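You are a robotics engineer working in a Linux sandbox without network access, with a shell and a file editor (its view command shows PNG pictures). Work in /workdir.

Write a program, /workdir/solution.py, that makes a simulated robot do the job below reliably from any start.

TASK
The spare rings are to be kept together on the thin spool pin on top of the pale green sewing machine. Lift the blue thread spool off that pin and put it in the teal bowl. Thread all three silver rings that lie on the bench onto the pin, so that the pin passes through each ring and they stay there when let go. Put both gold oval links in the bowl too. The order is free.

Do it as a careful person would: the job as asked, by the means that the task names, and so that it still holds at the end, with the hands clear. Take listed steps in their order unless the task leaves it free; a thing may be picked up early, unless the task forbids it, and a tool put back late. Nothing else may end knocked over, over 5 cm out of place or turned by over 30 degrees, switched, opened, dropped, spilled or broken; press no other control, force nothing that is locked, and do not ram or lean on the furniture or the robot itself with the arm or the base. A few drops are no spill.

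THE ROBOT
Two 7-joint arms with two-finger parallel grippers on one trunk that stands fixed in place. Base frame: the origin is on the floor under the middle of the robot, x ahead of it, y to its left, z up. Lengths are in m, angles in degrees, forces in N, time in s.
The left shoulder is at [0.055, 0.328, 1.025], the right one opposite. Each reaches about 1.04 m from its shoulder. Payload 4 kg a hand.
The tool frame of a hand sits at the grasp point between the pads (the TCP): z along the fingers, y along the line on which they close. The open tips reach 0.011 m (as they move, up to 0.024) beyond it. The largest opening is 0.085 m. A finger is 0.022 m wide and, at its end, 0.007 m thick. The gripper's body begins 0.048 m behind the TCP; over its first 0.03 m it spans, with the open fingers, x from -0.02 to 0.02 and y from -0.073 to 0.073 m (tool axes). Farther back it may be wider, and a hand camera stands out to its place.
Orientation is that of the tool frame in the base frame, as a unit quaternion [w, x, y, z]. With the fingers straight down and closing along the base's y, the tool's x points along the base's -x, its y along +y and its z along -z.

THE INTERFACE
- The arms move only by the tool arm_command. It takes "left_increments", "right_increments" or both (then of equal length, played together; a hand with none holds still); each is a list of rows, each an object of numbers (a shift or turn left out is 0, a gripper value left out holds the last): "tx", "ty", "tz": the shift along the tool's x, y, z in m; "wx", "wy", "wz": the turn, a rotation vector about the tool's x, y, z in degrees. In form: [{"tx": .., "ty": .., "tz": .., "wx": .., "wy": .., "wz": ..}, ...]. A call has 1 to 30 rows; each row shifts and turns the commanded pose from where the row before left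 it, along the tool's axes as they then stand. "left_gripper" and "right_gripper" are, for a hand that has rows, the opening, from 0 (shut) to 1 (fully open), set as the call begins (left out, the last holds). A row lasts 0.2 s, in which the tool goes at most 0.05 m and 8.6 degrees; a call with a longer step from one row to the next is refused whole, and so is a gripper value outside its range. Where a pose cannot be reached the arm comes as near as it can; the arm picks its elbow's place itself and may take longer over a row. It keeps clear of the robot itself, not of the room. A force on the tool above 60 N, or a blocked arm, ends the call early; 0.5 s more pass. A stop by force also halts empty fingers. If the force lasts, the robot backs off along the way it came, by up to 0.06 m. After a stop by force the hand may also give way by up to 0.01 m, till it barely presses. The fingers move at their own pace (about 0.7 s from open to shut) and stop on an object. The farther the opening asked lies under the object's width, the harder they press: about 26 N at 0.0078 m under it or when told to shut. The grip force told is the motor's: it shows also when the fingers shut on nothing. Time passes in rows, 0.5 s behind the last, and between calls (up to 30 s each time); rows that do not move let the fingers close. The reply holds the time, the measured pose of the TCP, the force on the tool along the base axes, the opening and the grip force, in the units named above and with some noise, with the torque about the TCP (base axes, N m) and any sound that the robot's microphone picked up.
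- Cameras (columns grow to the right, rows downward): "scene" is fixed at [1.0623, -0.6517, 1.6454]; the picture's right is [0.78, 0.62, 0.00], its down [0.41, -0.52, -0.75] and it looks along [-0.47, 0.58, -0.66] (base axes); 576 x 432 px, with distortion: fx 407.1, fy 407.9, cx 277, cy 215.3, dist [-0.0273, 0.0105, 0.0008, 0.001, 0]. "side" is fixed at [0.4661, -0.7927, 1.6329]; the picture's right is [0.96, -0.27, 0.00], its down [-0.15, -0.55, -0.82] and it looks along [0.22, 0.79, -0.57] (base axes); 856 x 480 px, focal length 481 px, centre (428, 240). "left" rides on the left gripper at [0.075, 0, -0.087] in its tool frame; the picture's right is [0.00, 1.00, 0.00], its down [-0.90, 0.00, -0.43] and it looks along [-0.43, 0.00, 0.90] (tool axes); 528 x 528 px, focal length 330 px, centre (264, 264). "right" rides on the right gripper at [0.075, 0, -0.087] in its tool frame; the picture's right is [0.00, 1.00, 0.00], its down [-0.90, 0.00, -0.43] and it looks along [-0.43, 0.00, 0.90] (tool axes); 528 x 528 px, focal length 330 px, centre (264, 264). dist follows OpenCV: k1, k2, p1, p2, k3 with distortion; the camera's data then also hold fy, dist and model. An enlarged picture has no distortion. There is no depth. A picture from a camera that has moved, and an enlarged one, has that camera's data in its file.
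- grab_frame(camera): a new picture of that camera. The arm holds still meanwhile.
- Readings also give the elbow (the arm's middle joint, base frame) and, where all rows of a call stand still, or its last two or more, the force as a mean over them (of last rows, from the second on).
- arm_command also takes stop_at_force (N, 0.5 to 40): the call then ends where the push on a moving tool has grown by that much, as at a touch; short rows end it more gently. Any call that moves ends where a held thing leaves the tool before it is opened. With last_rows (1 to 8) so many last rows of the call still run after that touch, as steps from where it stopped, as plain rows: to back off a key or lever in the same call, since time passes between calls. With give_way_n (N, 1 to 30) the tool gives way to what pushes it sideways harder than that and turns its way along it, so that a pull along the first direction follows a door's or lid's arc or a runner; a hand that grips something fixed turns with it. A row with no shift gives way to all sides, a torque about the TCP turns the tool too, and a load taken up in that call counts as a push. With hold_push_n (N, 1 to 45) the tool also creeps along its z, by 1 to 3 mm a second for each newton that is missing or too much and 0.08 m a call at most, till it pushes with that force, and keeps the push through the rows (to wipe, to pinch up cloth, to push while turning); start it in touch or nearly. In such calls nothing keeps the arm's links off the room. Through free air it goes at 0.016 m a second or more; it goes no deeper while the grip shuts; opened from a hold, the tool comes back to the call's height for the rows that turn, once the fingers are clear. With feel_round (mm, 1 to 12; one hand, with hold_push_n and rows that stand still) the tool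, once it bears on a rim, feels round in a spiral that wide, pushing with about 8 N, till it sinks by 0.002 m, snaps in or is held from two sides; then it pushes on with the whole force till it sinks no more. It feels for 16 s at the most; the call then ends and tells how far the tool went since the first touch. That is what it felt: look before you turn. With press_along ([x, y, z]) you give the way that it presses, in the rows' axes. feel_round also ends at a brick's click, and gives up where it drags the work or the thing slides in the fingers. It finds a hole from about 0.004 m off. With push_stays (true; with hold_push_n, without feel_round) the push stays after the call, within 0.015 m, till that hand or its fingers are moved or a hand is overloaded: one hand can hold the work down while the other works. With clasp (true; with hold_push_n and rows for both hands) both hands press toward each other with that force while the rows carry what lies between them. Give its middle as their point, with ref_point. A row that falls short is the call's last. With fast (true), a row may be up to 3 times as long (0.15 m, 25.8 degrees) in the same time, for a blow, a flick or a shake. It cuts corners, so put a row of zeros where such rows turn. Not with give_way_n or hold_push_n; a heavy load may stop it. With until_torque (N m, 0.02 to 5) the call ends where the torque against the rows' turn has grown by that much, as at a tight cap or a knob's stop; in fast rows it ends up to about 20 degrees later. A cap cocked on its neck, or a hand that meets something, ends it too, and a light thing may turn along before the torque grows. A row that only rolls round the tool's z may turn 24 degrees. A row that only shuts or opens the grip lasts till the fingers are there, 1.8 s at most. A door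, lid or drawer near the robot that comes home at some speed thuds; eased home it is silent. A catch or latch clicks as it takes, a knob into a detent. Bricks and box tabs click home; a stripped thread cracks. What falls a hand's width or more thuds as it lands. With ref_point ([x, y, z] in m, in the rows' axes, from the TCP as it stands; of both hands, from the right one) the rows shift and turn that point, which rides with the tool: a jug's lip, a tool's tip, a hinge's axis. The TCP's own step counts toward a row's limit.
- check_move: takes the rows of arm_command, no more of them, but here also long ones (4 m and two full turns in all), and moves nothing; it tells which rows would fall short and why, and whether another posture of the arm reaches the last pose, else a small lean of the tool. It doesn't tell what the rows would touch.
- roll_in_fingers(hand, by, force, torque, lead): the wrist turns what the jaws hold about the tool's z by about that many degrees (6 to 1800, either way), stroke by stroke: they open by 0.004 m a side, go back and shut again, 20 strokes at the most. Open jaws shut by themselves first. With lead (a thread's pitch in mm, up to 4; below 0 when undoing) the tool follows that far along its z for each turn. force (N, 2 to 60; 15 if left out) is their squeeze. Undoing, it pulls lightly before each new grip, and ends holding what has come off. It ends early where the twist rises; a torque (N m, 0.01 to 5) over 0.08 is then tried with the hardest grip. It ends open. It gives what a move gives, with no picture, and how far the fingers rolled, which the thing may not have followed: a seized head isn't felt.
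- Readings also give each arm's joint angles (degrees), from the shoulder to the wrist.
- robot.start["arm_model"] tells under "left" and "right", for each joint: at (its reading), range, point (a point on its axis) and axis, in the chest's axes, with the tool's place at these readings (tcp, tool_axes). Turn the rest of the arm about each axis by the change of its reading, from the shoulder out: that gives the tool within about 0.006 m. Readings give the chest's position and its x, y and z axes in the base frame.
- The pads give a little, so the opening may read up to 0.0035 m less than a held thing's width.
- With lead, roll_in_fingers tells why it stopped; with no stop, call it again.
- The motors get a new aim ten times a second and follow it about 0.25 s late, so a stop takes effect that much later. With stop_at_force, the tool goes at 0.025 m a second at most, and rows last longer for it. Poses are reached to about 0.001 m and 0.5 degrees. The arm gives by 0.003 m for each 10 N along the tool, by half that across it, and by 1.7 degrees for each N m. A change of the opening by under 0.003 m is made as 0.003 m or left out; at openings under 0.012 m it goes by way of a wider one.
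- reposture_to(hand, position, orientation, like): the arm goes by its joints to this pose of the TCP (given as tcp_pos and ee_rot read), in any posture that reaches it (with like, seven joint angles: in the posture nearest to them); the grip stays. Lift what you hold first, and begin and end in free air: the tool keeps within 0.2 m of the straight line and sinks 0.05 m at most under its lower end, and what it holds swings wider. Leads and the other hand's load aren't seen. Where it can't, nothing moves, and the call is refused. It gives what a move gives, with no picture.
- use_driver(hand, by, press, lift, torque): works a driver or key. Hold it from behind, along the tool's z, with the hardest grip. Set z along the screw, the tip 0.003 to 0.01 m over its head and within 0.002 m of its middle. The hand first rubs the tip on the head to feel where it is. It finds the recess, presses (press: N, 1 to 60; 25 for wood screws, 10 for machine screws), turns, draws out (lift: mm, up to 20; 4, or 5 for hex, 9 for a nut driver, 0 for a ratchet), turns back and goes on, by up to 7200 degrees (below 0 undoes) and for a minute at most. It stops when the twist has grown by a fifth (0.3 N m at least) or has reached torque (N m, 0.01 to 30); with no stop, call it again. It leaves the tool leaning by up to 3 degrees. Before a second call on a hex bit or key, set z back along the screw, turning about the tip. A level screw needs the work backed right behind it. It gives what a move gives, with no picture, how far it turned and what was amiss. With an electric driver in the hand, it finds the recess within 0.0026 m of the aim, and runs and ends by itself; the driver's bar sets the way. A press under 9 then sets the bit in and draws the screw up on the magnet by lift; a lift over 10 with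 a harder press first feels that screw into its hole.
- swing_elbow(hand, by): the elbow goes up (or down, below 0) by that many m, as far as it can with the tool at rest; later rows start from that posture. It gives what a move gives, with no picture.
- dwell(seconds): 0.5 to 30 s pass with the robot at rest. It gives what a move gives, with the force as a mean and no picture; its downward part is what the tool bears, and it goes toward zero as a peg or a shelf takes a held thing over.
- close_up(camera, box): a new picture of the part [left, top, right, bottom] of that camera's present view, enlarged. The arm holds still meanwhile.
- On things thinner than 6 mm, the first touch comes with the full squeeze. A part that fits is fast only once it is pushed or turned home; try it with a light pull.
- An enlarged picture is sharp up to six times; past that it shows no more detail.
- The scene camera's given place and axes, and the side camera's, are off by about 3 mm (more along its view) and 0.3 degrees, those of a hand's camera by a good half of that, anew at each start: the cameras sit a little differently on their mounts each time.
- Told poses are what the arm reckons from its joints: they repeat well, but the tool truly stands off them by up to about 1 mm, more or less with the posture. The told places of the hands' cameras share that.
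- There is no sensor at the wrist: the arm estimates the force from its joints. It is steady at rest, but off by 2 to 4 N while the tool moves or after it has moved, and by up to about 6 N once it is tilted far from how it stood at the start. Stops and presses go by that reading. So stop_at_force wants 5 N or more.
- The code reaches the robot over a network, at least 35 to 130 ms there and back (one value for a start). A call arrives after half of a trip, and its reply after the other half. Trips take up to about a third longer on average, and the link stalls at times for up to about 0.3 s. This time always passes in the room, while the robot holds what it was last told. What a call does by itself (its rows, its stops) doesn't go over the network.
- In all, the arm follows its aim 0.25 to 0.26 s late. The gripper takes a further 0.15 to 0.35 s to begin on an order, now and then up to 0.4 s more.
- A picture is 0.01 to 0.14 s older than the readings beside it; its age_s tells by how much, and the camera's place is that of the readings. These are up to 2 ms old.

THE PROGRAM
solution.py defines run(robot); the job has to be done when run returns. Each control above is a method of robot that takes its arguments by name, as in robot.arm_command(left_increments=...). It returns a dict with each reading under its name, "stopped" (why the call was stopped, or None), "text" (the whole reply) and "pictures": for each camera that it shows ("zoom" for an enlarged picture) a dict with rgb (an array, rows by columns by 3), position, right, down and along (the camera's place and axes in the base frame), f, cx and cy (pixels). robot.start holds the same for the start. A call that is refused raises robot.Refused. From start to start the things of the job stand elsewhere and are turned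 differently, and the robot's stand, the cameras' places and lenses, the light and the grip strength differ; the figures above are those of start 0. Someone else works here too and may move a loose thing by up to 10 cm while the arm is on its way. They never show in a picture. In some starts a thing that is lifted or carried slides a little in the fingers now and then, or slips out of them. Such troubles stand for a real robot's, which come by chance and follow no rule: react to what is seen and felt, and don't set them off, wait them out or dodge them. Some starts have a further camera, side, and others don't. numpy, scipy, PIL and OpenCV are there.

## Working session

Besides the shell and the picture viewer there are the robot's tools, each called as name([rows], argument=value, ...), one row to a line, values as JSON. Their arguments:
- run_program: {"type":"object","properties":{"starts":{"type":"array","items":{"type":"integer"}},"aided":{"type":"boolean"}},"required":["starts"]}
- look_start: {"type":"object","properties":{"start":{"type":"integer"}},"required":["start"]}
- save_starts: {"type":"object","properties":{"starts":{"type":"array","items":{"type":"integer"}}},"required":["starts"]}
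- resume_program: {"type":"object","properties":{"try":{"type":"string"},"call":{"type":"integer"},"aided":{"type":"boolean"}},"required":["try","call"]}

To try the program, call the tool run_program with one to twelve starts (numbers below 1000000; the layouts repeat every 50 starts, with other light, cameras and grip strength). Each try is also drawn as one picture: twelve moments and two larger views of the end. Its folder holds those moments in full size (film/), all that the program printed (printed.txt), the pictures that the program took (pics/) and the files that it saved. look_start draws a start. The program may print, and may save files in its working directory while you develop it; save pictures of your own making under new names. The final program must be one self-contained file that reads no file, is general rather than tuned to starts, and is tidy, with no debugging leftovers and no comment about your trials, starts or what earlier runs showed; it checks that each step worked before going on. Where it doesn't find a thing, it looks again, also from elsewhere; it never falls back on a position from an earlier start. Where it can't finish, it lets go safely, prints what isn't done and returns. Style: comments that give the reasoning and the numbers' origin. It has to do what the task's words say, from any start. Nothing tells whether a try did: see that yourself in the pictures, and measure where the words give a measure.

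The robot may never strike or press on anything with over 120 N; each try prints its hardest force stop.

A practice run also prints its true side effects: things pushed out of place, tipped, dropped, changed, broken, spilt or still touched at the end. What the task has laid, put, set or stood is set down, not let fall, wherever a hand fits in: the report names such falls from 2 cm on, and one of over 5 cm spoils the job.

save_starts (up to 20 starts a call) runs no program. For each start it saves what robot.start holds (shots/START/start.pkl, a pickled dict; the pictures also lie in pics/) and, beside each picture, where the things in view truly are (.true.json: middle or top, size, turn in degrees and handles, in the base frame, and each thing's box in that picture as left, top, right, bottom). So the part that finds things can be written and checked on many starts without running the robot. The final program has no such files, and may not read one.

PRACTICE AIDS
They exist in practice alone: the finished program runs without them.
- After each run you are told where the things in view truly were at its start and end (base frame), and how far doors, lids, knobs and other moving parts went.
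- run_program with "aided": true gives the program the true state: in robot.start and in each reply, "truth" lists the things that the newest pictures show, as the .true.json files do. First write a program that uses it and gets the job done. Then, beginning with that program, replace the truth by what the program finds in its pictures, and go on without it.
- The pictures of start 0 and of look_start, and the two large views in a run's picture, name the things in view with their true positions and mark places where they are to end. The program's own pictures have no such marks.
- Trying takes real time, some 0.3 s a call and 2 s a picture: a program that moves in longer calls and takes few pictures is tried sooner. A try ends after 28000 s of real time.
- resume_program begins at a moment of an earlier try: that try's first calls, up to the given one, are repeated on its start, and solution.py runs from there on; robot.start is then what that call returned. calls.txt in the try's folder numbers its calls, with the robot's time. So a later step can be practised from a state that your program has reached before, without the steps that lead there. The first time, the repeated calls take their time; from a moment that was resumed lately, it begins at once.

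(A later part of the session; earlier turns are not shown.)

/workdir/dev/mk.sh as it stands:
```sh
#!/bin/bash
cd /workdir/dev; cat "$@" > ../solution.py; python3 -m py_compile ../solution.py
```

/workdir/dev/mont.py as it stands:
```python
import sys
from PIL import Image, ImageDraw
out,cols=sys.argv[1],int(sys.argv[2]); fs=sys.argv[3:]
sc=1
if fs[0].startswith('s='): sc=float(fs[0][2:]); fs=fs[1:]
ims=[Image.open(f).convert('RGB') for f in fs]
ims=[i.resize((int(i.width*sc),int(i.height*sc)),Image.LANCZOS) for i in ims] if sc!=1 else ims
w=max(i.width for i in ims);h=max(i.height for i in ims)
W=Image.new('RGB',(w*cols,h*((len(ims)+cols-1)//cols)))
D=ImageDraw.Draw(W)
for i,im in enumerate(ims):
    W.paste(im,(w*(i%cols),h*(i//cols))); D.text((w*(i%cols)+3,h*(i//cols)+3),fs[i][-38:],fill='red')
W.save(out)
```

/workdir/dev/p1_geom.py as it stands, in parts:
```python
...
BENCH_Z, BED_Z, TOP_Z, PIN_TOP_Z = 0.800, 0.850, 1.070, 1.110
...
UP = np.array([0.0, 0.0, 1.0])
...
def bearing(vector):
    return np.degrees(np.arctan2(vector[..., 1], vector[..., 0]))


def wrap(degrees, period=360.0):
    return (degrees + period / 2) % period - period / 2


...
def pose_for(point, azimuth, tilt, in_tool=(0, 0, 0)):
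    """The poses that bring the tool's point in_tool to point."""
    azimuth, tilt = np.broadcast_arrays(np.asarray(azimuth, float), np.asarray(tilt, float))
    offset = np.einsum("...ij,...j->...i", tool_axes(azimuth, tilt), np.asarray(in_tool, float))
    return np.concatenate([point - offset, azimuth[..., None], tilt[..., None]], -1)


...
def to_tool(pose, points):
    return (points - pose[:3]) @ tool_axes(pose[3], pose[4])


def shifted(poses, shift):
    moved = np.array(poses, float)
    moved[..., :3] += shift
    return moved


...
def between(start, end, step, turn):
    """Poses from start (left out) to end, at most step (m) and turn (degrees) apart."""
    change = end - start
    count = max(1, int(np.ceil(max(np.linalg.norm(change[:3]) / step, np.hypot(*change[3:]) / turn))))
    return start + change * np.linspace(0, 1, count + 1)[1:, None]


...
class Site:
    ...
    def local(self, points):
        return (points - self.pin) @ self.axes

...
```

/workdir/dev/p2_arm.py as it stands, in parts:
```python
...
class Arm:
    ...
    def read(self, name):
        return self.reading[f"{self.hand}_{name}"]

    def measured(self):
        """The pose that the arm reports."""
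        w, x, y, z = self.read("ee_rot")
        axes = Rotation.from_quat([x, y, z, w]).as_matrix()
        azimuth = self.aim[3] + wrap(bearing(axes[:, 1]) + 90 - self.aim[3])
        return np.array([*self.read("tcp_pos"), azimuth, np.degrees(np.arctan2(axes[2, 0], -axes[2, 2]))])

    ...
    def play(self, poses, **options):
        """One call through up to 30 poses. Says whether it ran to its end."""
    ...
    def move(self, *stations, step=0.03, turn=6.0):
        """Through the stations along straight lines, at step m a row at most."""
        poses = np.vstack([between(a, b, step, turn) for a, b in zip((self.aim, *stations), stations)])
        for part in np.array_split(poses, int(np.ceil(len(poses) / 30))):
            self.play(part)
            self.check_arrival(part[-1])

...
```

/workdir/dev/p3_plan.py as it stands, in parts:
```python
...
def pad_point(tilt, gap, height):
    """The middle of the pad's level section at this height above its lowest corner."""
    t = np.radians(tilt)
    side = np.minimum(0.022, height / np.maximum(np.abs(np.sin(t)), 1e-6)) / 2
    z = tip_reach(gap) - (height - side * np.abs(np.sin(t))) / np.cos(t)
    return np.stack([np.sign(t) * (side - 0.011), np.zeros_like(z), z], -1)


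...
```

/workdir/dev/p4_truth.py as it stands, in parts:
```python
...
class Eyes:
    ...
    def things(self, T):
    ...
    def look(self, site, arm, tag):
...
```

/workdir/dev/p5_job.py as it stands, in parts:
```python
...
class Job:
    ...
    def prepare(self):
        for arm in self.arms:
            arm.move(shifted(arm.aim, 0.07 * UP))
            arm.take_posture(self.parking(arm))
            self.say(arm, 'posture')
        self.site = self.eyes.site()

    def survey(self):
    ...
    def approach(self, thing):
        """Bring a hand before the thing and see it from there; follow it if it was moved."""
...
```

View /workdir/runs/008_start0/film.png

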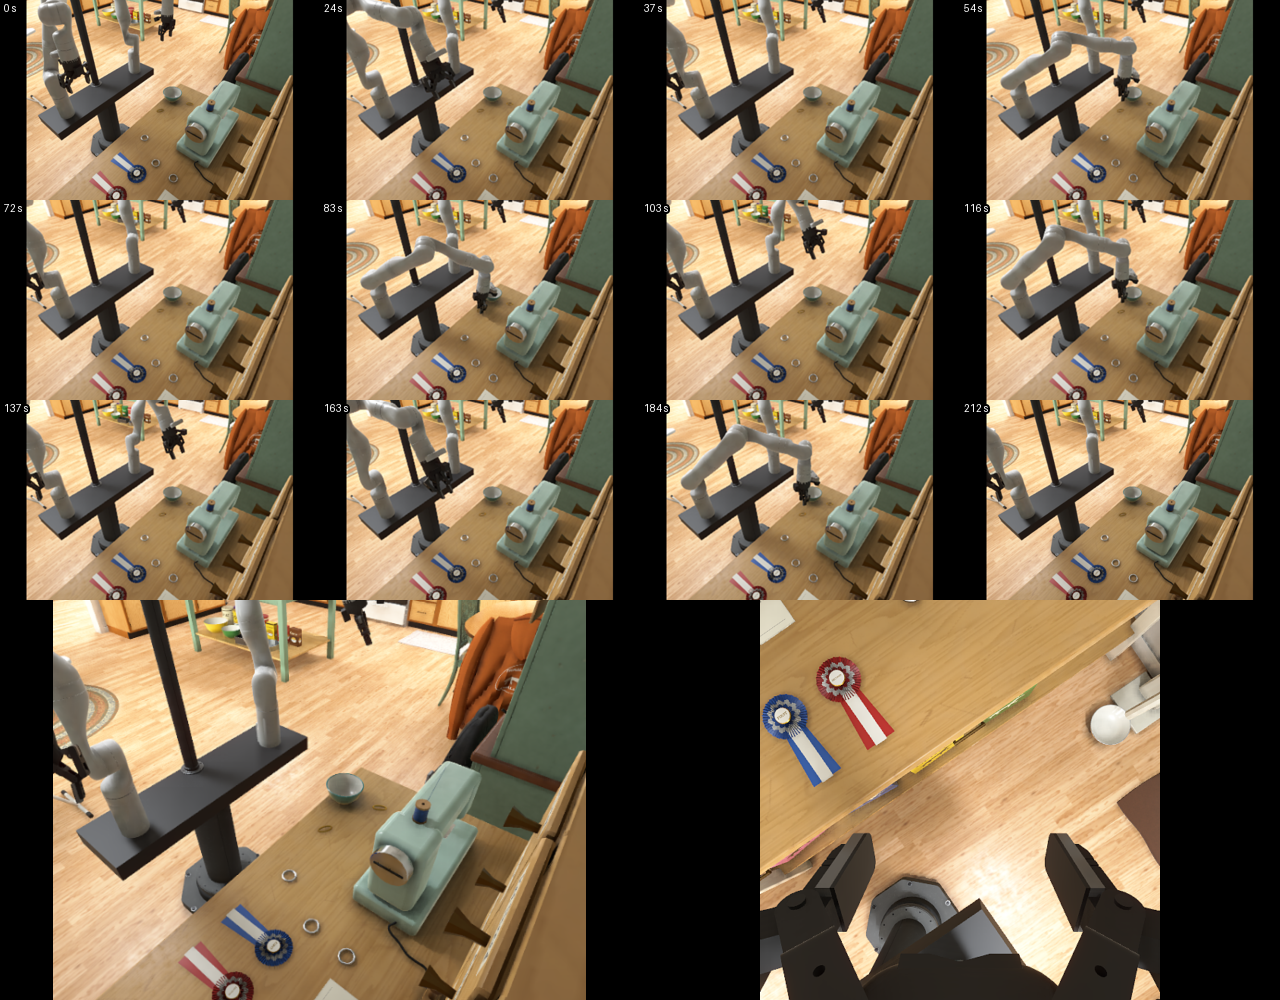

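```bash
cd /workdir; ls runs/008_start0/pics/*.png | tr '\n' ' '; cat runs/008_start0/calls.txt | sed -n '15,30p;70,85p' | cut -c1-250; python3 dev/mont.py /tmp/m.png 3 runs/008_start0/pics/021_right.png runs/008_start0/pics/023_right.png runs/008_start0/pics/07[59]_right.png runs/008_start0/pics/08[0-9]_right.png
```

```text
runs/008_start0/pics/000_left.png runs/008_start0/pics/000_right.png runs/008_start0/pics/000_scene.png runs/008_start0/pics/000_side.png runs/008_start0/pics/009_right.png runs/008_start0/pics/015_left.png runs/008_start0/pics/021_right.png runs/008_start0/pics/023_right.png runs/008_start0/pics/035_right.png runs/008_start0/pics/041_left.png runs/008_start0/pics/047_right.png runs/008_start0/pics/049_right.png runs/008_start0/pics/062_right.png runs/008_start0/pics/067_left.png runs/008_start0/pics/073_right.png runs/008_start0/pics/075_right.png runs/008_start0/pics/082_right.png runs/008_start0/pics/088_right.png runs/008_start0/pics/093_left.png runs/008_start0/pics/098_right.png runs/008_start0/pics/100_right.png runs/008_start0/pics/112_right.png runs/008_start0/pics/117_left.png runs/008_start0/pics/122_right.png runs/008_start0/pics/124_right.png runs/008_start0/pics/135_right.png runs/008_start0/pics/140_left.png 15 42.8 s grab_frame
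16 44.4 s arm_command
17 44.5 s grab_frame
18 45.4 s arm_command
19 47.6 s arm_command
20 48.3 s arm_command
21 49.7 s arm_command
22 50.4 s arm_command
23 52.2 s arm_command
24 53.6 s arm_command
25 56.7 s arm_command
26 58.5 s arm_command
27 58.6 s grab_frame
28 61.4 s arm_command
29 65.1 s arm_command
30 66.7 s arm_command
70 136.5 s arm_command
71 137.3 s arm_command
72 137.3 s grab_frame
73 142.8 s arm_command
74 144.8 s arm_command
75 148.9 s arm_command
76 149.0 s grab_frame
77 150.7 s arm_command
78 150.7 s grab_frame
79 151.7 s arm_command
80 153.9 s arm_command
81 154.7 s arm_command
82 156.0 s arm_command
83 156.8 s arm_command
84 158.1 s arm_command
85 159.5 s arm_command
```

View /tmp/m.png

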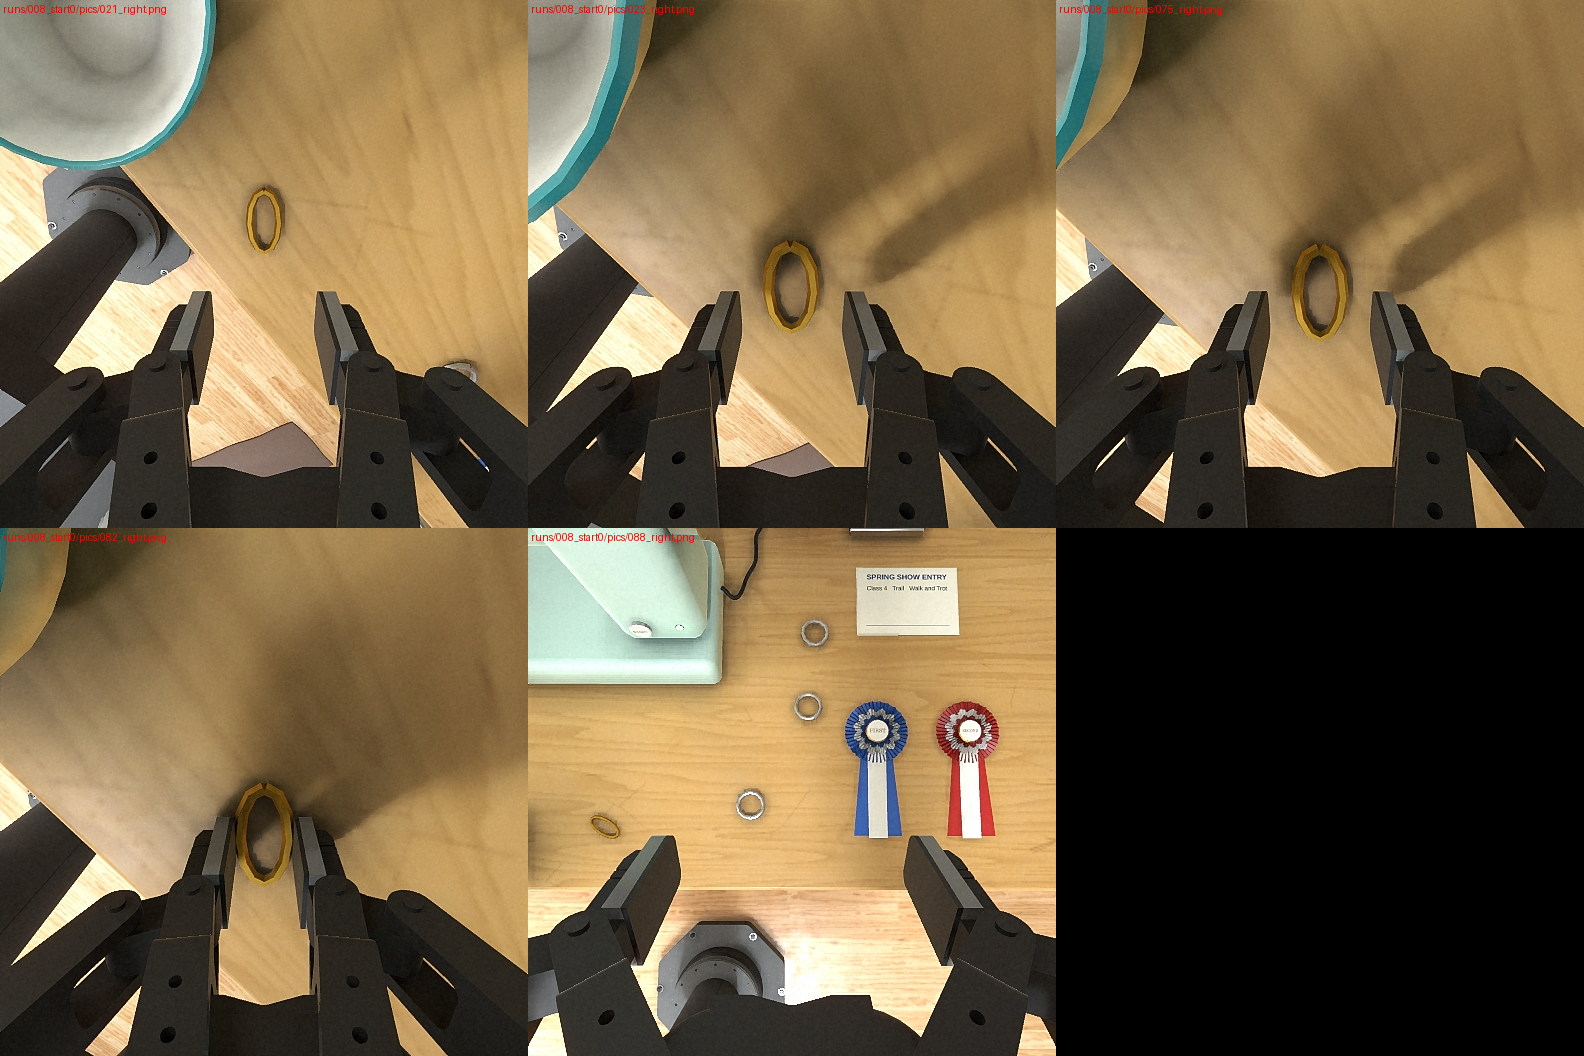

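```bash
cd /workdir; cat > dev/x_grasp.py <<'E'

def trial(job, arm, thing, tilt, dz, under, extra=0.016, az=None):
    site = job.site
    seen = [t for t in job.eyes.look(site, arm, 'x') if t.kind == thing.kind]
    if not seen: print('no truth'); return
    t = min(seen, key=lambda t: np.linalg.norm(t.centre - thing.centre)); thing.centre, thing.axis = t.centre.copy(), t.axis
    thing.centre[2] = BENCH_Z + thing.half_height
    width = 0.025 if thing.kind == 'link' else 0.042
    if az is None: az = arm.aim[3] + wrap(bearing(thing.axis) - arm.aim[3], 180)
    pose = pose_for(thing.centre, az, float(tilt), pad_point(np.array(float(tilt)), width, thing.half_height - dz))
    arm.play([arm.aim], **{arm.hand + '_gripper': (width + extra) / .085})
    arm.move(shifted(pose, 0.02 * UP), shifted(pose, 0.005 * UP), pose, step=0.015)
    a = arm.measured(); f0 = arm.read('ft_force')
    arm.play([arm.aim], **{arm.hand + '_gripper': max(0, width - under) / .085})
    arm.play([arm.aim])
    b = arm.measured(); f1 = arm.read('ft_force'); g1 = arm.read('finger_gap'); gf = arm.read('grip_force')
    ok = arm.play(between(arm.aim, shifted(pose, 0.018 * UP), 0.006, 5))
    arm.play([shifted(arm.aim, [0.02, 0, 0]), shifted(arm.aim, [-0.02, 0, 0]), arm.aim]) if ok else None
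    g2 = arm.read('finger_gap')
    seen = [t for t in job.eyes.look(site, arm, 'x') if t.kind == thing.kind]
    t = min(seen, key=lambda t: np.linalg.norm(t.centre - thing.centre)) if seen else None
    print(thing.kind, 'tilt', tilt, 'dz %.1f under %.1f' % (dz * 1e3, under * 1e3), '| z-cmd at %.1f shut %.1f' % ((a[2] - pose[2]) * 1e3, (b[2] - pose[2]) * 1e3), 'Fz', f0[2], f1[2], 'gap', g1, g2, 'grip', gf, arm.read('grip_force'), ok, None if t is None else (to_tool(arm.measured(), t.centre), t.raw['tilt'], t.raw['foot_top_z']))
    arm.move(shifted(pose, 0.002 * UP), step=0.01)
    arm.play([arm.aim], **{arm.hand + '_gripper': (width + extra) / .085})
    arm.move(shifted(pose, 0.03 * UP))


def run(robot):
    job = Job(robot); job.prepare(); job.survey()
    thing = [t for t in job.site.things if t.kind == 'link'][0]
    g = job.approach(thing)
    for tilt, dz, under in [(0, 0, 1), (0, -.001, 1), (0, -.002, 1), (0, -.003, 1), (0, 0, .002), (0, -.001, .002), (0, -.002, .002), (0, .0005, .002), (15, 0, 1), (15, -.001, 1), (15, -.002, 1), (15, -.001, .002), (30, 0, 1), (30, -.001, 1), (30, -.002, 1), (30, -.001, .002)]:
        trial(job, g.arm, thing, tilt, dz, under)
E
dev/mk.sh p1_geom.py p2_arm.py p3_plan.py p4_truth.py p5_job.py x_grasp.py
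```

```text
(no output)
```

run_program(starts=[1], aided=true)

```text
start 1: the program crashed; ended at 142 s after 108 calls; force stops 0; side effects: hook link is still touched; picture: runs/009_start1/film.png
truly, at the start (base frame, m): thread spool middle [0.885, -0.05, 1.092], turned -90.0 degrees; bowl middle [0.646, 0.275, 0.831], turned -134.0 degrees; harness ring middle [0.578, 0.001, 0.803], turned 100.0 degrees; spool pin top [0.885, -0.05, 1.07], turned -90.0 degrees; harness ring middle [0.617, -0.141, 0.803], turned -16.0 degrees; harness ring middle [0.776, -0.209, 0.803], turned -149.0 degrees; hook link middle [0.537, -0.119, 0.802], turned -138.0 degrees; hook link middle [0.696, -0.122, 0.802], turned 107.0 degrees
truly, at the end (base frame, m): thread spool middle [0.885, -0.05, 1.092], turned -90.0 degrees; bowl middle [0.646, 0.275, 0.831], turned -134.0 degrees; harness ring middle [0.578, 0.001, 0.803], turned 100.0 degrees; spool pin top [0.885, -0.05, 1.07], turned -90.0 degrees; harness ring middle [0.618, -0.141, 0.803], turned -17.0 degrees; harness ring middle [0.776, -0.209, 0.803], turned -149.0 degrees; hook link middle [0.581, -0.165, 0.802], turned -132.0 degrees; hook link middle [0.696, -0.122, 0.802], turned 107.0 degrees; ribbon drawer middle [0.707, -0.047, 0.684], slid to 0.0 (shut 0.0, open 0.34); unsewn rosette middle [0.674, -0.37, 0.805], turned -90.0 degrees; sewing machine hand wheel middle [0.885, -0.159, 1.02], turned to -0.0 degrees (shut 0.0, open 360.0); unsewn rosette middle [0.674, -0.5, 0.805], turned -90.0 degrees; sewing machine middle [0.885, 0.05, 0.955], turned -90.0 degrees; entry card middle [0.925, -0.42, 0.801], turned -90.0 degrees
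truly, parts that move: sewing machine hand wheel turns from 0 (shut) to 360 (open) degrees: -0 at the start, -0 to -0 on the way, -0 at the end; sewing machine start button slides from 0 (shut) to 3 (open) mm: -0 at the start, -0 to -0 on the way, -0 at the end; presser foot lifter slides from 0 (shut) to 30 (open) mm: 0.3 at the start, 0.3 to 0.3 on the way, 0.3 at the end; ribbon drawer slides from 0 (shut) to 340 (open) mm: 0 at the start, 0 to 0 on the way, 0 at the end
96, -0.122,  0.802]))]
GRASP link [ 0.537 -0.119  0.802] left [ 0.5385 -0.1177  0.8259 42.     10.    ] 0.025 0.041 cost 0.7 2.1s
  look: t 39.1 left [ 0.5306 -0.1254  0.925  42.0056 10.0991] gap 0.0408 F [0.2, 0.4, -0.6] q [41.4, 56.2, -23.4, 42.5, 29.4, 85.7, -100.0] 
link tilt 0 dz 0.0 under 1000.0 | z-cmd at -0.4 shut 3.9 Fz -0.3 -0.2 gap 0.0 0.0 grip 13.5 14.3 True (array([0.0005, 0.0127, 0.0398]), 0, [0.8, 0.804])
link tilt 0 dz -1.0 under 1000.0 | z-cmd at -0.1 shut 5.0 Fz -1.4 6.8 gap 0.0 0.0 grip 10.9 11.7 False (array([0.0001, 0.0104, 0.0362]), 0, [0.8, 0.804])
link tilt 0 dz -2.0 under 1000.0 | z-cmd at 0.6 shut 5.8 Fz 0.8 7.2 gap 0.0 0.0 grip 11.4 11.3 False (array([-0.0005,  0.0109,  0.0327]), 0, [0.8, 0.804])
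link tilt 0 dz -3.0 under 1000.0 | z-cmd at 1.6 shut 2.9 Fz 1.7 4.6 gap 0.0248 0.0 grip 20.6 13.5 False (array([-0.0003,  0.0139,  0.0318]), 0, [0.8, 0.804])
link tilt 0 dz 0.0 under 2.0 | z-cmd at -0.7 shut 0.0 Fz -0.2 -0.2 gap 0.0248 0.0248 grip 2.3 1.8 True (array([0.0003, 0.0009, 0.0217]), 0, [0.818, 0.823])
link tilt 0 dz -1.0 under 2.0 | z-cmd at 0.4 shut 0.9 Fz 0.7 1.3 gap 0.0248 0.0248 grip 2.1 2.3 True (array([-0.0013,  0.0003,  0.0223]), 0, [0.817, 0.821])
link tilt 0 dz -2.0 under 2.0 | z-cmd at 0.5 shut 2.0 Fz -0.1 1.7 gap 0.0248 0.0248 grip 1.6 1.8 True (array([-0.0003,  0.0003,  0.0224]), 0, [0.816, 0.821])
link tilt 0 dz 0.5 under 2.0 | z-cmd at 0.2 shut 0.9 Fz -0.1 -0.1 gap 0.0237 0.0232 grip 0.2 0.0 True (array([0.0007, 0.0013, 0.0405]), 0, [0.8, 0.804])
link tilt 15 dz 0.0 under 1000.0 | z-cmd at -0.1 shut -0.1 Fz -1.4 -0.6 gap 0.0 0.0 grip 10.5 10.9 True (array([-0.0188, -0.0053,  0.0385]), 0, [0.8, 0.804])
Traceback (most recent call last):
  File "solution.py", line 847, in run
    trial(job, g.arm, thing, tilt, dz, under)
    ~~~~~^^^^^^^^^^^^^^^^^^^^^^^^^^^^^^^^^^^^
  File "solution.py", line 837, in trial
    arm.move(shifted(pose, 0.002 * UP), step=0.01)
    ~~~~~~~~^^^^^^^^^^^^^^^^^^^^^^^^^^^^^^^^^^^^^^
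  File "solution.py", line 333, in move
    self.check_arrival(part[-1])
    ~~~~~~~~~~~~~~~~~~^^^^^^^^^^
  File "solution.py", line 309, in check_arrival
    raise Setback(f"the {self.hand} arm did not get there ({self.reading['stopped']})")
<run_path>.Setback: the left arm did not get there (None)
```

```bash
cd /workdir; cut -c1-220 runs/009_start1/printed.txt
```

```text
  posture: t 9.6 left [ 0.3716  0.5479  1.1898 35.164  24.8374] gap 0.0851 F [0.7, 1.7, -1.9] q [-37.2, -8.5, -1.6, 93.0, -0.5, 70.7, 0.5] 
  posture: t 19.3 right [  0.3714  -0.5478   1.1903 -35.0028  24.8843] gap 0.0851 F [-2.9, 0.8, -0.2] q [-37.7, -8.6, -1.7, 93.1, -0.9, 70.6, 1.1] 
  survey: t 24.2 right [ 0.5845 -0.2498  1.1501  0.0295 29.7964] gap 0.0851 F [-1.0, 1.0, -0.2] q [-10.9, 10.8, -28.4, 84.2, 15.2, 58.0, -20.6] 
  survey: t 32.9 left [ 0.5854  0.1508  1.1502  0.2213 30.0177] gap 0.0851 F [1.1, -0.2, -1.7] q [0.2, 16.7, -35.6, 78.5, 28.3, 63.9, -39.9] 
SURVEY [('spool', array([ 0.885, -0.05 ,  1.092])), ('ring', array([0.578, 0.001, 0.803])), ('ring', array([ 0.617, -0.141,  0.803])), ('ring', array([ 0.776, -0.209,  0.803])), ('link', array([ 0.537, -0.119,  0.802])),
GRASP link [ 0.537 -0.119  0.802] left [ 0.5385 -0.1177  0.8259 42.     10.    ] 0.025 0.041 cost 0.7 2.1s
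  look: t 39.1 left [ 0.5306 -0.1254  0.925  42.0056 10.0991] gap 0.0408 F [0.2, 0.4, -0.6] q [41.4, 56.2, -23.4, 42.5, 29.4, 85.7, -100.0] 
link tilt 0 dz 0.0 under 1000.0 | z-cmd at -0.4 shut 3.9 Fz -0.3 -0.2 gap 0.0 0.0 grip 13.5 14.3 True (array([0.0005, 0.0127, 0.0398]), 0, [0.8, 0.804])
link tilt 0 dz -1.0 under 1000.0 | z-cmd at -0.1 shut 5.0 Fz -1.4 6.8 gap 0.0 0.0 grip 10.9 11.7 False (array([0.0001, 0.0104, 0.0362]), 0, [0.8, 0.804])
link tilt 0 dz -2.0 under 1000.0 | z-cmd at 0.6 shut 5.8 Fz 0.8 7.2 gap 0.0 0.0 grip 11.4 11.3 False (array([-0.0005,  0.0109,  0.0327]), 0, [0.8, 0.804])
link tilt 0 dz -3.0 under 1000.0 | z-cmd at 1.6 shut 2.9 Fz 1.7 4.6 gap 0.0248 0.0 grip 20.6 13.5 False (array([-0.0003,  0.0139,  0.0318]), 0, [0.8, 0.804])
link tilt 0 dz 0.0 under 2.0 | z-cmd at -0.7 shut 0.0 Fz -0.2 -0.2 gap 0.0248 0.0248 grip 2.3 1.8 True (array([0.0003, 0.0009, 0.0217]), 0, [0.818, 0.823])
link tilt 0 dz -1.0 under 2.0 | z-cmd at 0.4 shut 0.9 Fz 0.7 1.3 gap 0.0248 0.0248 grip 2.1 2.3 True (array([-0.0013,  0.0003,  0.0223]), 0, [0.817, 0.821])
link tilt 0 dz -2.0 under 2.0 | z-cmd at 0.5 shut 2.0 Fz -0.1 1.7 gap 0.0248 0.0248 grip 1.6 1.8 True (array([-0.0003,  0.0003,  0.0224]), 0, [0.816, 0.821])
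link tilt 0 dz 0.5 under 2.0 | z-cmd at 0.2 shut 0.9 Fz -0.1 -0.1 gap 0.0237 0.0232 grip 0.2 0.0 True (array([0.0007, 0.0013, 0.0405]), 0, [0.8, 0.804])
link tilt 15 dz 0.0 under 1000.0 | z-cmd at -0.1 shut -0.1 Fz -1.4 -0.6 gap 0.0 0.0 grip 10.5 10.9 True (array([-0.0188, -0.0053,  0.0385]), 0, [0.8, 0.804])
Traceback (most recent call last):
  File "solution.py", line 847, in run
    trial(job, g.arm, thing, tilt, dz, under)
    ~~~~~^^^^^^^^^^^^^^^^^^^^^^^^^^^^^^^^^^^^
  File "solution.py", line 837, in trial
    arm.move(shifted(pose, 0.002 * UP), step=0.01)
    ~~~~~~~~^^^^^^^^^^^^^^^^^^^^^^^^^^^^^^^^^^^^^^
  File "solution.py", line 333, in move
    self.check_arrival(part[-1])
    ~~~~~~~~~~~~~~~~~~^^^^^^^^^^
  File "solution.py", line 309, in check_arrival
    raise Setback(f"the {self.hand} arm did not get there ({self.reading['stopped']})")
<run_path>.Setback: the left arm did not get there (None)
```

```bash
cd /workdir; cat > dev/x_grasp.py <<'E'

def trial(job, arm, thing, tilt, dz, under, extra=0.016, az=None):
    site = job.site
    thing.centre[2] = BENCH_Z + thing.half_height
    width = 0.025 if thing.kind == 'link' else 0.042
    az = arm.aim[3] + (wrap(bearing(thing.axis) - arm.aim[3], 180) if thing.kind == 'link' else 0)
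    pose = pose_for(thing.centre, az, float(tilt), pad_point(np.array(float(tilt)), width, thing.half_height))
    G = arm.hand + '_gripper'
    arm.move(shifted(pose, 0.02 * UP), shifted(pose, 0.005 * UP), shifted(pose, dz * UP), step=0.015)
    a = arm.measured(); f0 = arm.read('ft_force')
    arm.play([arm.aim], **{G: max(0, width - under) / .085})
    b = arm.measured(); f1 = arm.read('ft_force'); g1 = arm.read('finger_gap'); gf = arm.read('grip_force')
    up = shifted(pose, 0.018 * UP)
    ok = arm.play(list(between(arm.aim, up, 0.006, 5)) + [shifted(up, [0.02, 0, 0]), shifted(up, [-0.02, 0, 0]), up, up, up])
    g2 = arm.read('finger_gap')
    seen = [t for t in job.eyes.look(site, arm, 'x') if t.kind == thing.kind]
    t = min(seen, key=lambda t: np.linalg.norm(t.centre - thing.centre)) if seen else None
    held = t is not None and t.centre[2] > 0.81
    print(thing.kind, 'tilt', tilt, 'dz %.1f under %.1f' % (dz * 1e3, under * 1e3), 'HELD' if held else 'LOST', '| z at %.1f shut %.1f' % ((a[2] - pose[2]) * 1e3, (b[2] - pose[2]) * 1e3), 'Fz', f0[2], f1[2], 'gap', g1, g2, 'grip', gf, arm.read('grip_force'), ok, None if t is None else (to_tool(arm.measured(), t.centre) - to_tool(pose, thing.centre), t.raw['tilt'], t.raw['foot_top_z']))
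    if held:
        arm.move(shifted(pose, 0.002 * UP), step=0.01)
    arm.play([arm.aim], **{G: (width + extra) / .085})
    if t is not None: thing.centre, thing.axis = t.centre.copy(), t.axis


def run(robot):
    job = Job(robot); job.prepare()
    job.site.things = job.eyes.things(robot.start['truth'])
    job.site.bowl = [np.array([*x['centre'][:2], .8]) for x in robot.start['truth'] if x['name'] == 'bowl'][0]
    for kind, rows in (('link', [(0, -1, 2), (0, -1, 3), (0, -1, 4), (0, -1, 5), (0, -1, 6), (15, -1, 2), (15, -1, 3), (15, -1, 4), (30, -1, 2), (30, -1, 3), (30, -1, 4)]),
                       ('ring', [(35, -1, 2), (35, -1, 3), (35, -1, 4), (35, -1, 6), (45, -1, 3), (20, -1, 3), (20, -1, 6), (20, -1, 42), (35, -1, 42)])):
        thing = min([t for t in job.site.things if t.kind == kind], key=lambda t: abs(job.site.local(t.centre)[0] + .25))
        g = job.approach(thing)
        for tilt, dz, under in rows:
            try:
                trial(job, g.arm, thing, tilt, dz / 1e3, under / 1e3)
            except Setback as e:
                print('setback', e, g.arm.measured(), g.arm.read('joint angles'))
        g.arm.move(shifted(g.arm.aim, 0.1 * UP))
E
dev/mk.sh p1_geom.py p2_arm.py p3_plan.py p4_truth.py p5_job.py x_grasp.py
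```

```text
(no output)
```

run_program(starts=[2,3], aided=true)

```text
start 2: the program ran to its end; ended at 185 s after 127 calls; force stops 0; side effects: none; picture: runs/010_start2/film.png
truly, at the start (base frame, m): thread spool middle [0.885, -0.1, 1.092], turned -90.0 degrees; bowl middle [0.721, 0.212, 0.831], turned 91.0 degrees; harness ring middle [0.687, -0.066, 0.803], turned 164.0 degrees; spool pin top [0.885, -0.1, 1.07], turned -90.0 degrees; harness ring middle [0.868, -0.352, 0.803], turned -139.0 degrees; harness ring middle [0.727, -0.289, 0.803], turned 130.0 degrees; hook link middle [0.557, 0.056, 0.802], turned 159.0 degrees; hook link middle [0.526, -0.025, 0.802], turned -135.0 degrees
truly, at the end (base frame, m): thread spool middle [0.885, -0.1, 1.092], turned -90.0 degrees; bowl middle [0.721, 0.212, 0.831], turned 91.0 degrees; harness ring middle [0.694, -0.051, 0.803], turned 158.0 degrees; spool pin top [0.885, -0.1, 1.07], turned -90.0 degrees; harness ring middle [0.868, -0.352, 0.803], turned -139.0 degrees; harness ring middle [0.727, -0.289, 0.803], turned 130.0 degrees; hook link middle [0.558, 0.045, 0.802], turned 157.0 degrees; hook link middle [0.526, -0.025, 0.802], turned -135.0 degrees; sewing machine start button middle [0.822, -0.125, 0.9], slid to -0.0 (shut 0.0, open 0.003); sewing machine middle [0.885, 0.0, 0.955], turned -90.0 degrees; ribbon drawer middle [0.707, -0.097, 0.684], slid to 0.0 (shut 0.0, open 0.34); sewing machine hand wheel middle [0.885, -0.209, 1.02], turned to -0.0 degrees (shut 0.0, open 360.0); presser foot lifter middle [0.892, 0.161, 0.922], slid to 0.0003 (shut 0.0, open 0.03); unsewn rosette middle [0.674, -0.42, 0.805], turned -90.0 degrees
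truly, parts that move: sewing machine start button slides from 0 (shut) to 3 (open) mm: -0 at the start, -0 to -0 on the way, -0 at the end; ribbon drawer slides from 0 (shut) to 340 (open) mm: 0 at the start, 0 to 0 on the way, 0 at the end; presser foot lifter slides from 0 (shut) to 30 (open) mm: 0.3 at the start, 0.3 to 0.3 on the way, 0.3 at the end; sewing machine hand wheel turns from 0 (shut) to 360 (open) degrees: -0 at the start, -0 to -0 on the way, -0 at the end
z -1.0 under 3.0 LOST | z at 0.2 shut 3.8 Fz 1.3 5.7 gap 0.0189 0.0177 grip 2.7 0.0 False (array([-0.0019,  0.0018,  0.0149]), 0, [0.8, 0.804])
link tilt 15 dz -1.0 under 4.0 LOST | z at -0.8 shut 4.1 Fz 0.1 5.1 gap 0.018 0.0204 grip 2.9 0.2 False (array([-0.0023,  0.0017,  0.0137]), 0, [0.8, 0.804])
link tilt 30 dz -1.0 under 2.0 LOST | z at -0.7 shut -0.3 Fz 1.7 2.9 gap 0.0245 0.0328 grip 34.7 0.4 False (array([-0.0061,  0.0011,  0.0105]), 0, [0.8, 0.804])
link tilt 30 dz -1.0 under 3.0 HELD | z at -1.5 shut -0.1 Fz 2.2 2.5 gap 0.0245 0.0245 grip 17.0 17.0 True (array([0.0004, 0.001 , 0.0001]), 1, [0.818, 0.823])
link tilt 30 dz -1.0 under 4.0 HELD | z at -0.8 shut -0.4 Fz 1.4 2.6 gap 0.0245 0.0245 grip 17.7 17.6 True (array([0.0006, 0.0011, 0.0001]), 0, [0.818, 0.823])
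GRASP ring [ 0.687 -0.066  0.803] right [ 0.6825 -0.0679  0.825  22.8492 35.    ] 0.041999999999999996 0.057999999999999996 cost 1.5 1.9s
  look: t 116.1 right [ 0.6481 -0.0806  0.9154 22.728  34.9793] gap 0.0585 F [-1.1, -0.4, 2.0] q [8.8, 34.8, -21.0, 98.6, 42.4, 17.1, -37.5] 
ring tilt 35 dz -1.0 under 2.0 HELD | z at 1.3 shut 1.3 Fz 3.1 2.8 gap 0.0408 0.0408 grip 0.5 1.4 True (array([-0.0005, -0.0005,  0.0009]), 0, [0.819, 0.825])
ring tilt 35 dz -1.0 under 3.0 HELD | z at 1.5 shut 1.4 Fz 1.9 2.2 gap 0.0408 0.0408 grip 32.5 34.2 True (array([-0.0014, -0.0001,  0.0004]), 0, [0.819, 0.825])
ring tilt 35 dz -1.0 under 4.0 HELD | z at 0.6 shut 0.9 Fz 2.8 2.9 gap 0.0408 0.0408 grip 17.1 17.4 True (array([-0.0012, -0.    ,  0.0002]), 0, [0.819, 0.825])
ring tilt 35 dz -1.0 under 6.0 HELD | z at 0.6 shut 0.7 Fz 2.5 2.6 gap 0.0408 0.0408 grip 20.7 20.6 True (array([0.    , 0.0001, 0.0006]), 0, [0.819, 0.825])
ring tilt 45 dz -1.0 under 3.0 LOST | z at 1.2 shut 1.1 Fz 0.4 0.3 gap 0.044 0.0388 grip 1.8 0.0 False (array([0.0019, 0.0063, 0.0267]), 0, [0.8, 0.806])
ring tilt 20 dz -1.0 under 3.0 LOST | z at -1.8 shut 1.1 Fz 0.7 2.7 gap 0.0405 0.0388 grip 34.6 1.1 False (array([-0.002 , -0.0086,  0.0112]), 0, [0.8, 0.806])
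ring tilt 20 dz -1.0 under 6.0 HELD | z at -0.8 shut -0.1 Fz 0.7 2.9 gap 0.0405 0.0405 grip 17.0 17.0 True (array([0.0006, 0.0001, 0.0002]), 0, [0.818, 0.824])
ring tilt 20 dz -1.0 under 42.0 HELD | z at -0.5 shut 0.1 Fz 0.5 3.7 gap 0.0405 0.0405 grip 35.5 36.1 True (array([-0.0003, -0.    ,  0.0001]), 0, [0.819, 0.825])
ring tilt 35 dz -1.0 under 42.0 HELD | z at -0.3 shut -0.1 Fz 0.8 0.9 gap 0.0405 0.0405 grip 35.5 35.8 True (array([0.0009, 0.0002, 0.0014]), 0, [0.818, 0.824])

start 3: the program ran to its end; ended at 234 s after 126 calls; force stops 0; side effects: none; picture: runs/010_start3/film.png
truly, at the start (base frame, m): thread spool middle [0.885, -0.1, 1.092], turned -90.0 degrees; bowl middle [0.577, 0.197, 0.831], turned 44.0 degrees; harness ring middle [0.525, -0.054, 0.803], turned -92.0 degrees; spool pin top [0.885, -0.1, 1.07], turned -90.0 degrees; harness ring middle [0.545, -0.133, 0.803], turned -106.0 degrees; harness ring middle [0.733, -0.281, 0.803], turned -78.0 degrees; hook link middle [0.727, -0.068, 0.802], turned 21.0 degrees; hook link middle [0.558, 0.021, 0.802], turned 121.0 degrees
truly, at the end (base frame, m): thread spool middle [0.885, -0.1, 1.092], turned -90.0 degrees; bowl middle [0.577, 0.197, 0.831], turned 44.0 degrees; harness ring middle [0.525, -0.054, 0.803], turned -92.0 degrees; spool pin top [0.885, -0.1, 1.07], turned -90.0 degrees; harness ring middle [0.548, -0.139, 0.803], turned -112.0 degrees; harness ring middle [0.733, -0.281, 0.803], turned -78.0 degrees; hook link middle [0.727, -0.068, 0.802], turned 21.0 degrees; hook link middle [0.555, 0.021, 0.802], turned 120.0 degrees; sewing machine start button middle [0.822, -0.125, 0.9], slid to -0.0 (shut 0.0, open 0.003); unsewn rosette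 middle [0.674, -0.42, 0.805], turned -90.0 degrees; sewing machine hand wheel middle [0.885, -0.209, 1.02], turned to -0.0 degrees (shut 0.0, open 360.0); sewing machine middle [0.885, 0.0, 0.955], turned -90.0 degrees
truly, parts that move: sewing machine start button slides from 0 (shut) to 3 (open) mm: -0 at the start, -0 to -0 on the way, -0 at the end; ribbon drawer slides from 0 (shut) to 340 (open) mm: 0 at the start, 0 to 0 on the way, 0 at the end; presser foot lifter slides from 0 (shut) to 30 (open) mm: 0.3 at the start, 0.3 to 0.3 on the way, 0.3 at the end; sewing machine hand wheel turns from 0 (shut) to 360 (open) degrees: -0 at the start, -0 to -0 on the way, -0 at the end
 3.0 LOST | z at -1.1 shut 0.7 Fz 0.0 3.4 gap 0.0232 0.022 grip 1.9 0.1 True (array([-0.0046,  0.0008,  0.0177]), 0, [0.8, 0.804])
link tilt 15 dz -1.0 under 4.0 LOST | z at -1.0 shut 1.3 Fz -1.2 2.2 gap 0.022 0.0209 grip 1.4 0.0 True (array([-0.0038,  0.0007,  0.0181]), 0, [0.8, 0.804])
link tilt 30 dz -1.0 under 2.0 HELD | z at -0.8 shut -0.4 Fz -0.1 0.1 gap 0.0245 0.0245 grip 2.3 2.6 True (array([ 0.0004, -0.0003, -0.0004]), 0, [0.819, 0.823])
link tilt 30 dz -1.0 under 3.0 HELD | z at -0.9 shut -0.8 Fz 0.0 0.3 gap 0.0245 0.0245 grip 4.0 3.7 True (array([ 0.0003, -0.0002, -0.0004]), 0, [0.819, 0.824])
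link tilt 30 dz -1.0 under 4.0 HELD | z at -0.5 shut -0.3 Fz -0.8 -0.6 gap 0.0239 0.0239 grip 5.4 5.5 True (array([0.001 , 0.0002, 0.0005]), 0, [0.819, 0.824])
GRASP ring [ 0.545 -0.133  0.803] right [ 0.542  -0.1342  0.8252 22.0961 30.    ] 0.041999999999999996 0.057999999999999996 cost 1.5 2.3s
  look: t 141.8 right [ 0.5151 -0.1476  0.9177 21.9831 30.1216] gap 0.0583 F [-0.2, 0.2, -0.5] q [6.8, 19.5, -18.5, 120.8, 31.9, 12.2, -30.4] 
ring tilt 35 dz -1.0 under 2.0 HELD | z at 0.7 shut 0.8 Fz -0.8 -0.7 gap 0.0409 0.0409 grip 1.2 1.0 True (array([-0.0021,  0.    , -0.0008]), 0, [0.819, 0.825])
ring tilt 35 dz -1.0 under 3.0 HELD | z at 0.4 shut 0.4 Fz 0.8 0.9 gap 0.0409 0.0409 grip 3.9 3.2 True (array([-0.0028, -0.    , -0.0015]), 0, [0.819, 0.825])
ring tilt 35 dz -1.0 under 4.0 HELD | z at 0.7 shut 0.6 Fz -1.9 -1.8 gap 0.0409 0.0409 grip 4.0 3.5 True (array([-0.0019, -0.0001, -0.0007]), 0, [0.819, 0.825])
ring tilt 35 dz -1.0 under 6.0 HELD | z at 0.6 shut 0.6 Fz 0.6 0.8 gap 0.0409 0.0409 grip 19.9 19.3 True (array([-0.0025, -0.    , -0.001 ]), 0, [0.819, 0.825])
ring tilt 45 dz -1.0 under 3.0 HELD | z at 1.0 shut 1.1 Fz -0.8 -0.7 gap 0.0403 0.0403 grip 2.3 1.4 True (array([-0.0031,  0.0004, -0.0011]), 0, [0.819, 0.825])
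ring tilt 20 dz -1.0 under 3.0 HELD | z at 1.1 shut 1.4 Fz -0.4 -0.1 gap 0.0403 0.0403 grip 1.8 1.2 True (array([-0.0027, -0.0001,  0.0001]), 0, [0.819, 0.825])
ring tilt 20 dz -1.0 under 6.0 HELD | z at 1.2 shut 1.2 Fz 0.5 0.4 gap 0.0403 0.0403 grip 20.2 20.7 True (array([-0.0015, -0.0004,  0.0009]), 0, [0.819, 0.825])
ring tilt 20 dz -1.0 under 42.0 LOST | z at 1.7 shut 2.8 Fz 0.9 3.1 gap 0.04 0.0248 grip 21.3 1.7 False (array([-0.0057, -0.0058,  0.0124]), 0, [0.8, 0.806])
ring tilt 35 dz -1.0 under 42.0 HELD | z at -0.9 shut 0.1 Fz -0.1 0.3 gap 0.0403 0.0403 grip 20.7 20.4 True (array([ 0.    , -0.0003,  0.0008]), 0, [0.818, 0.824])
```

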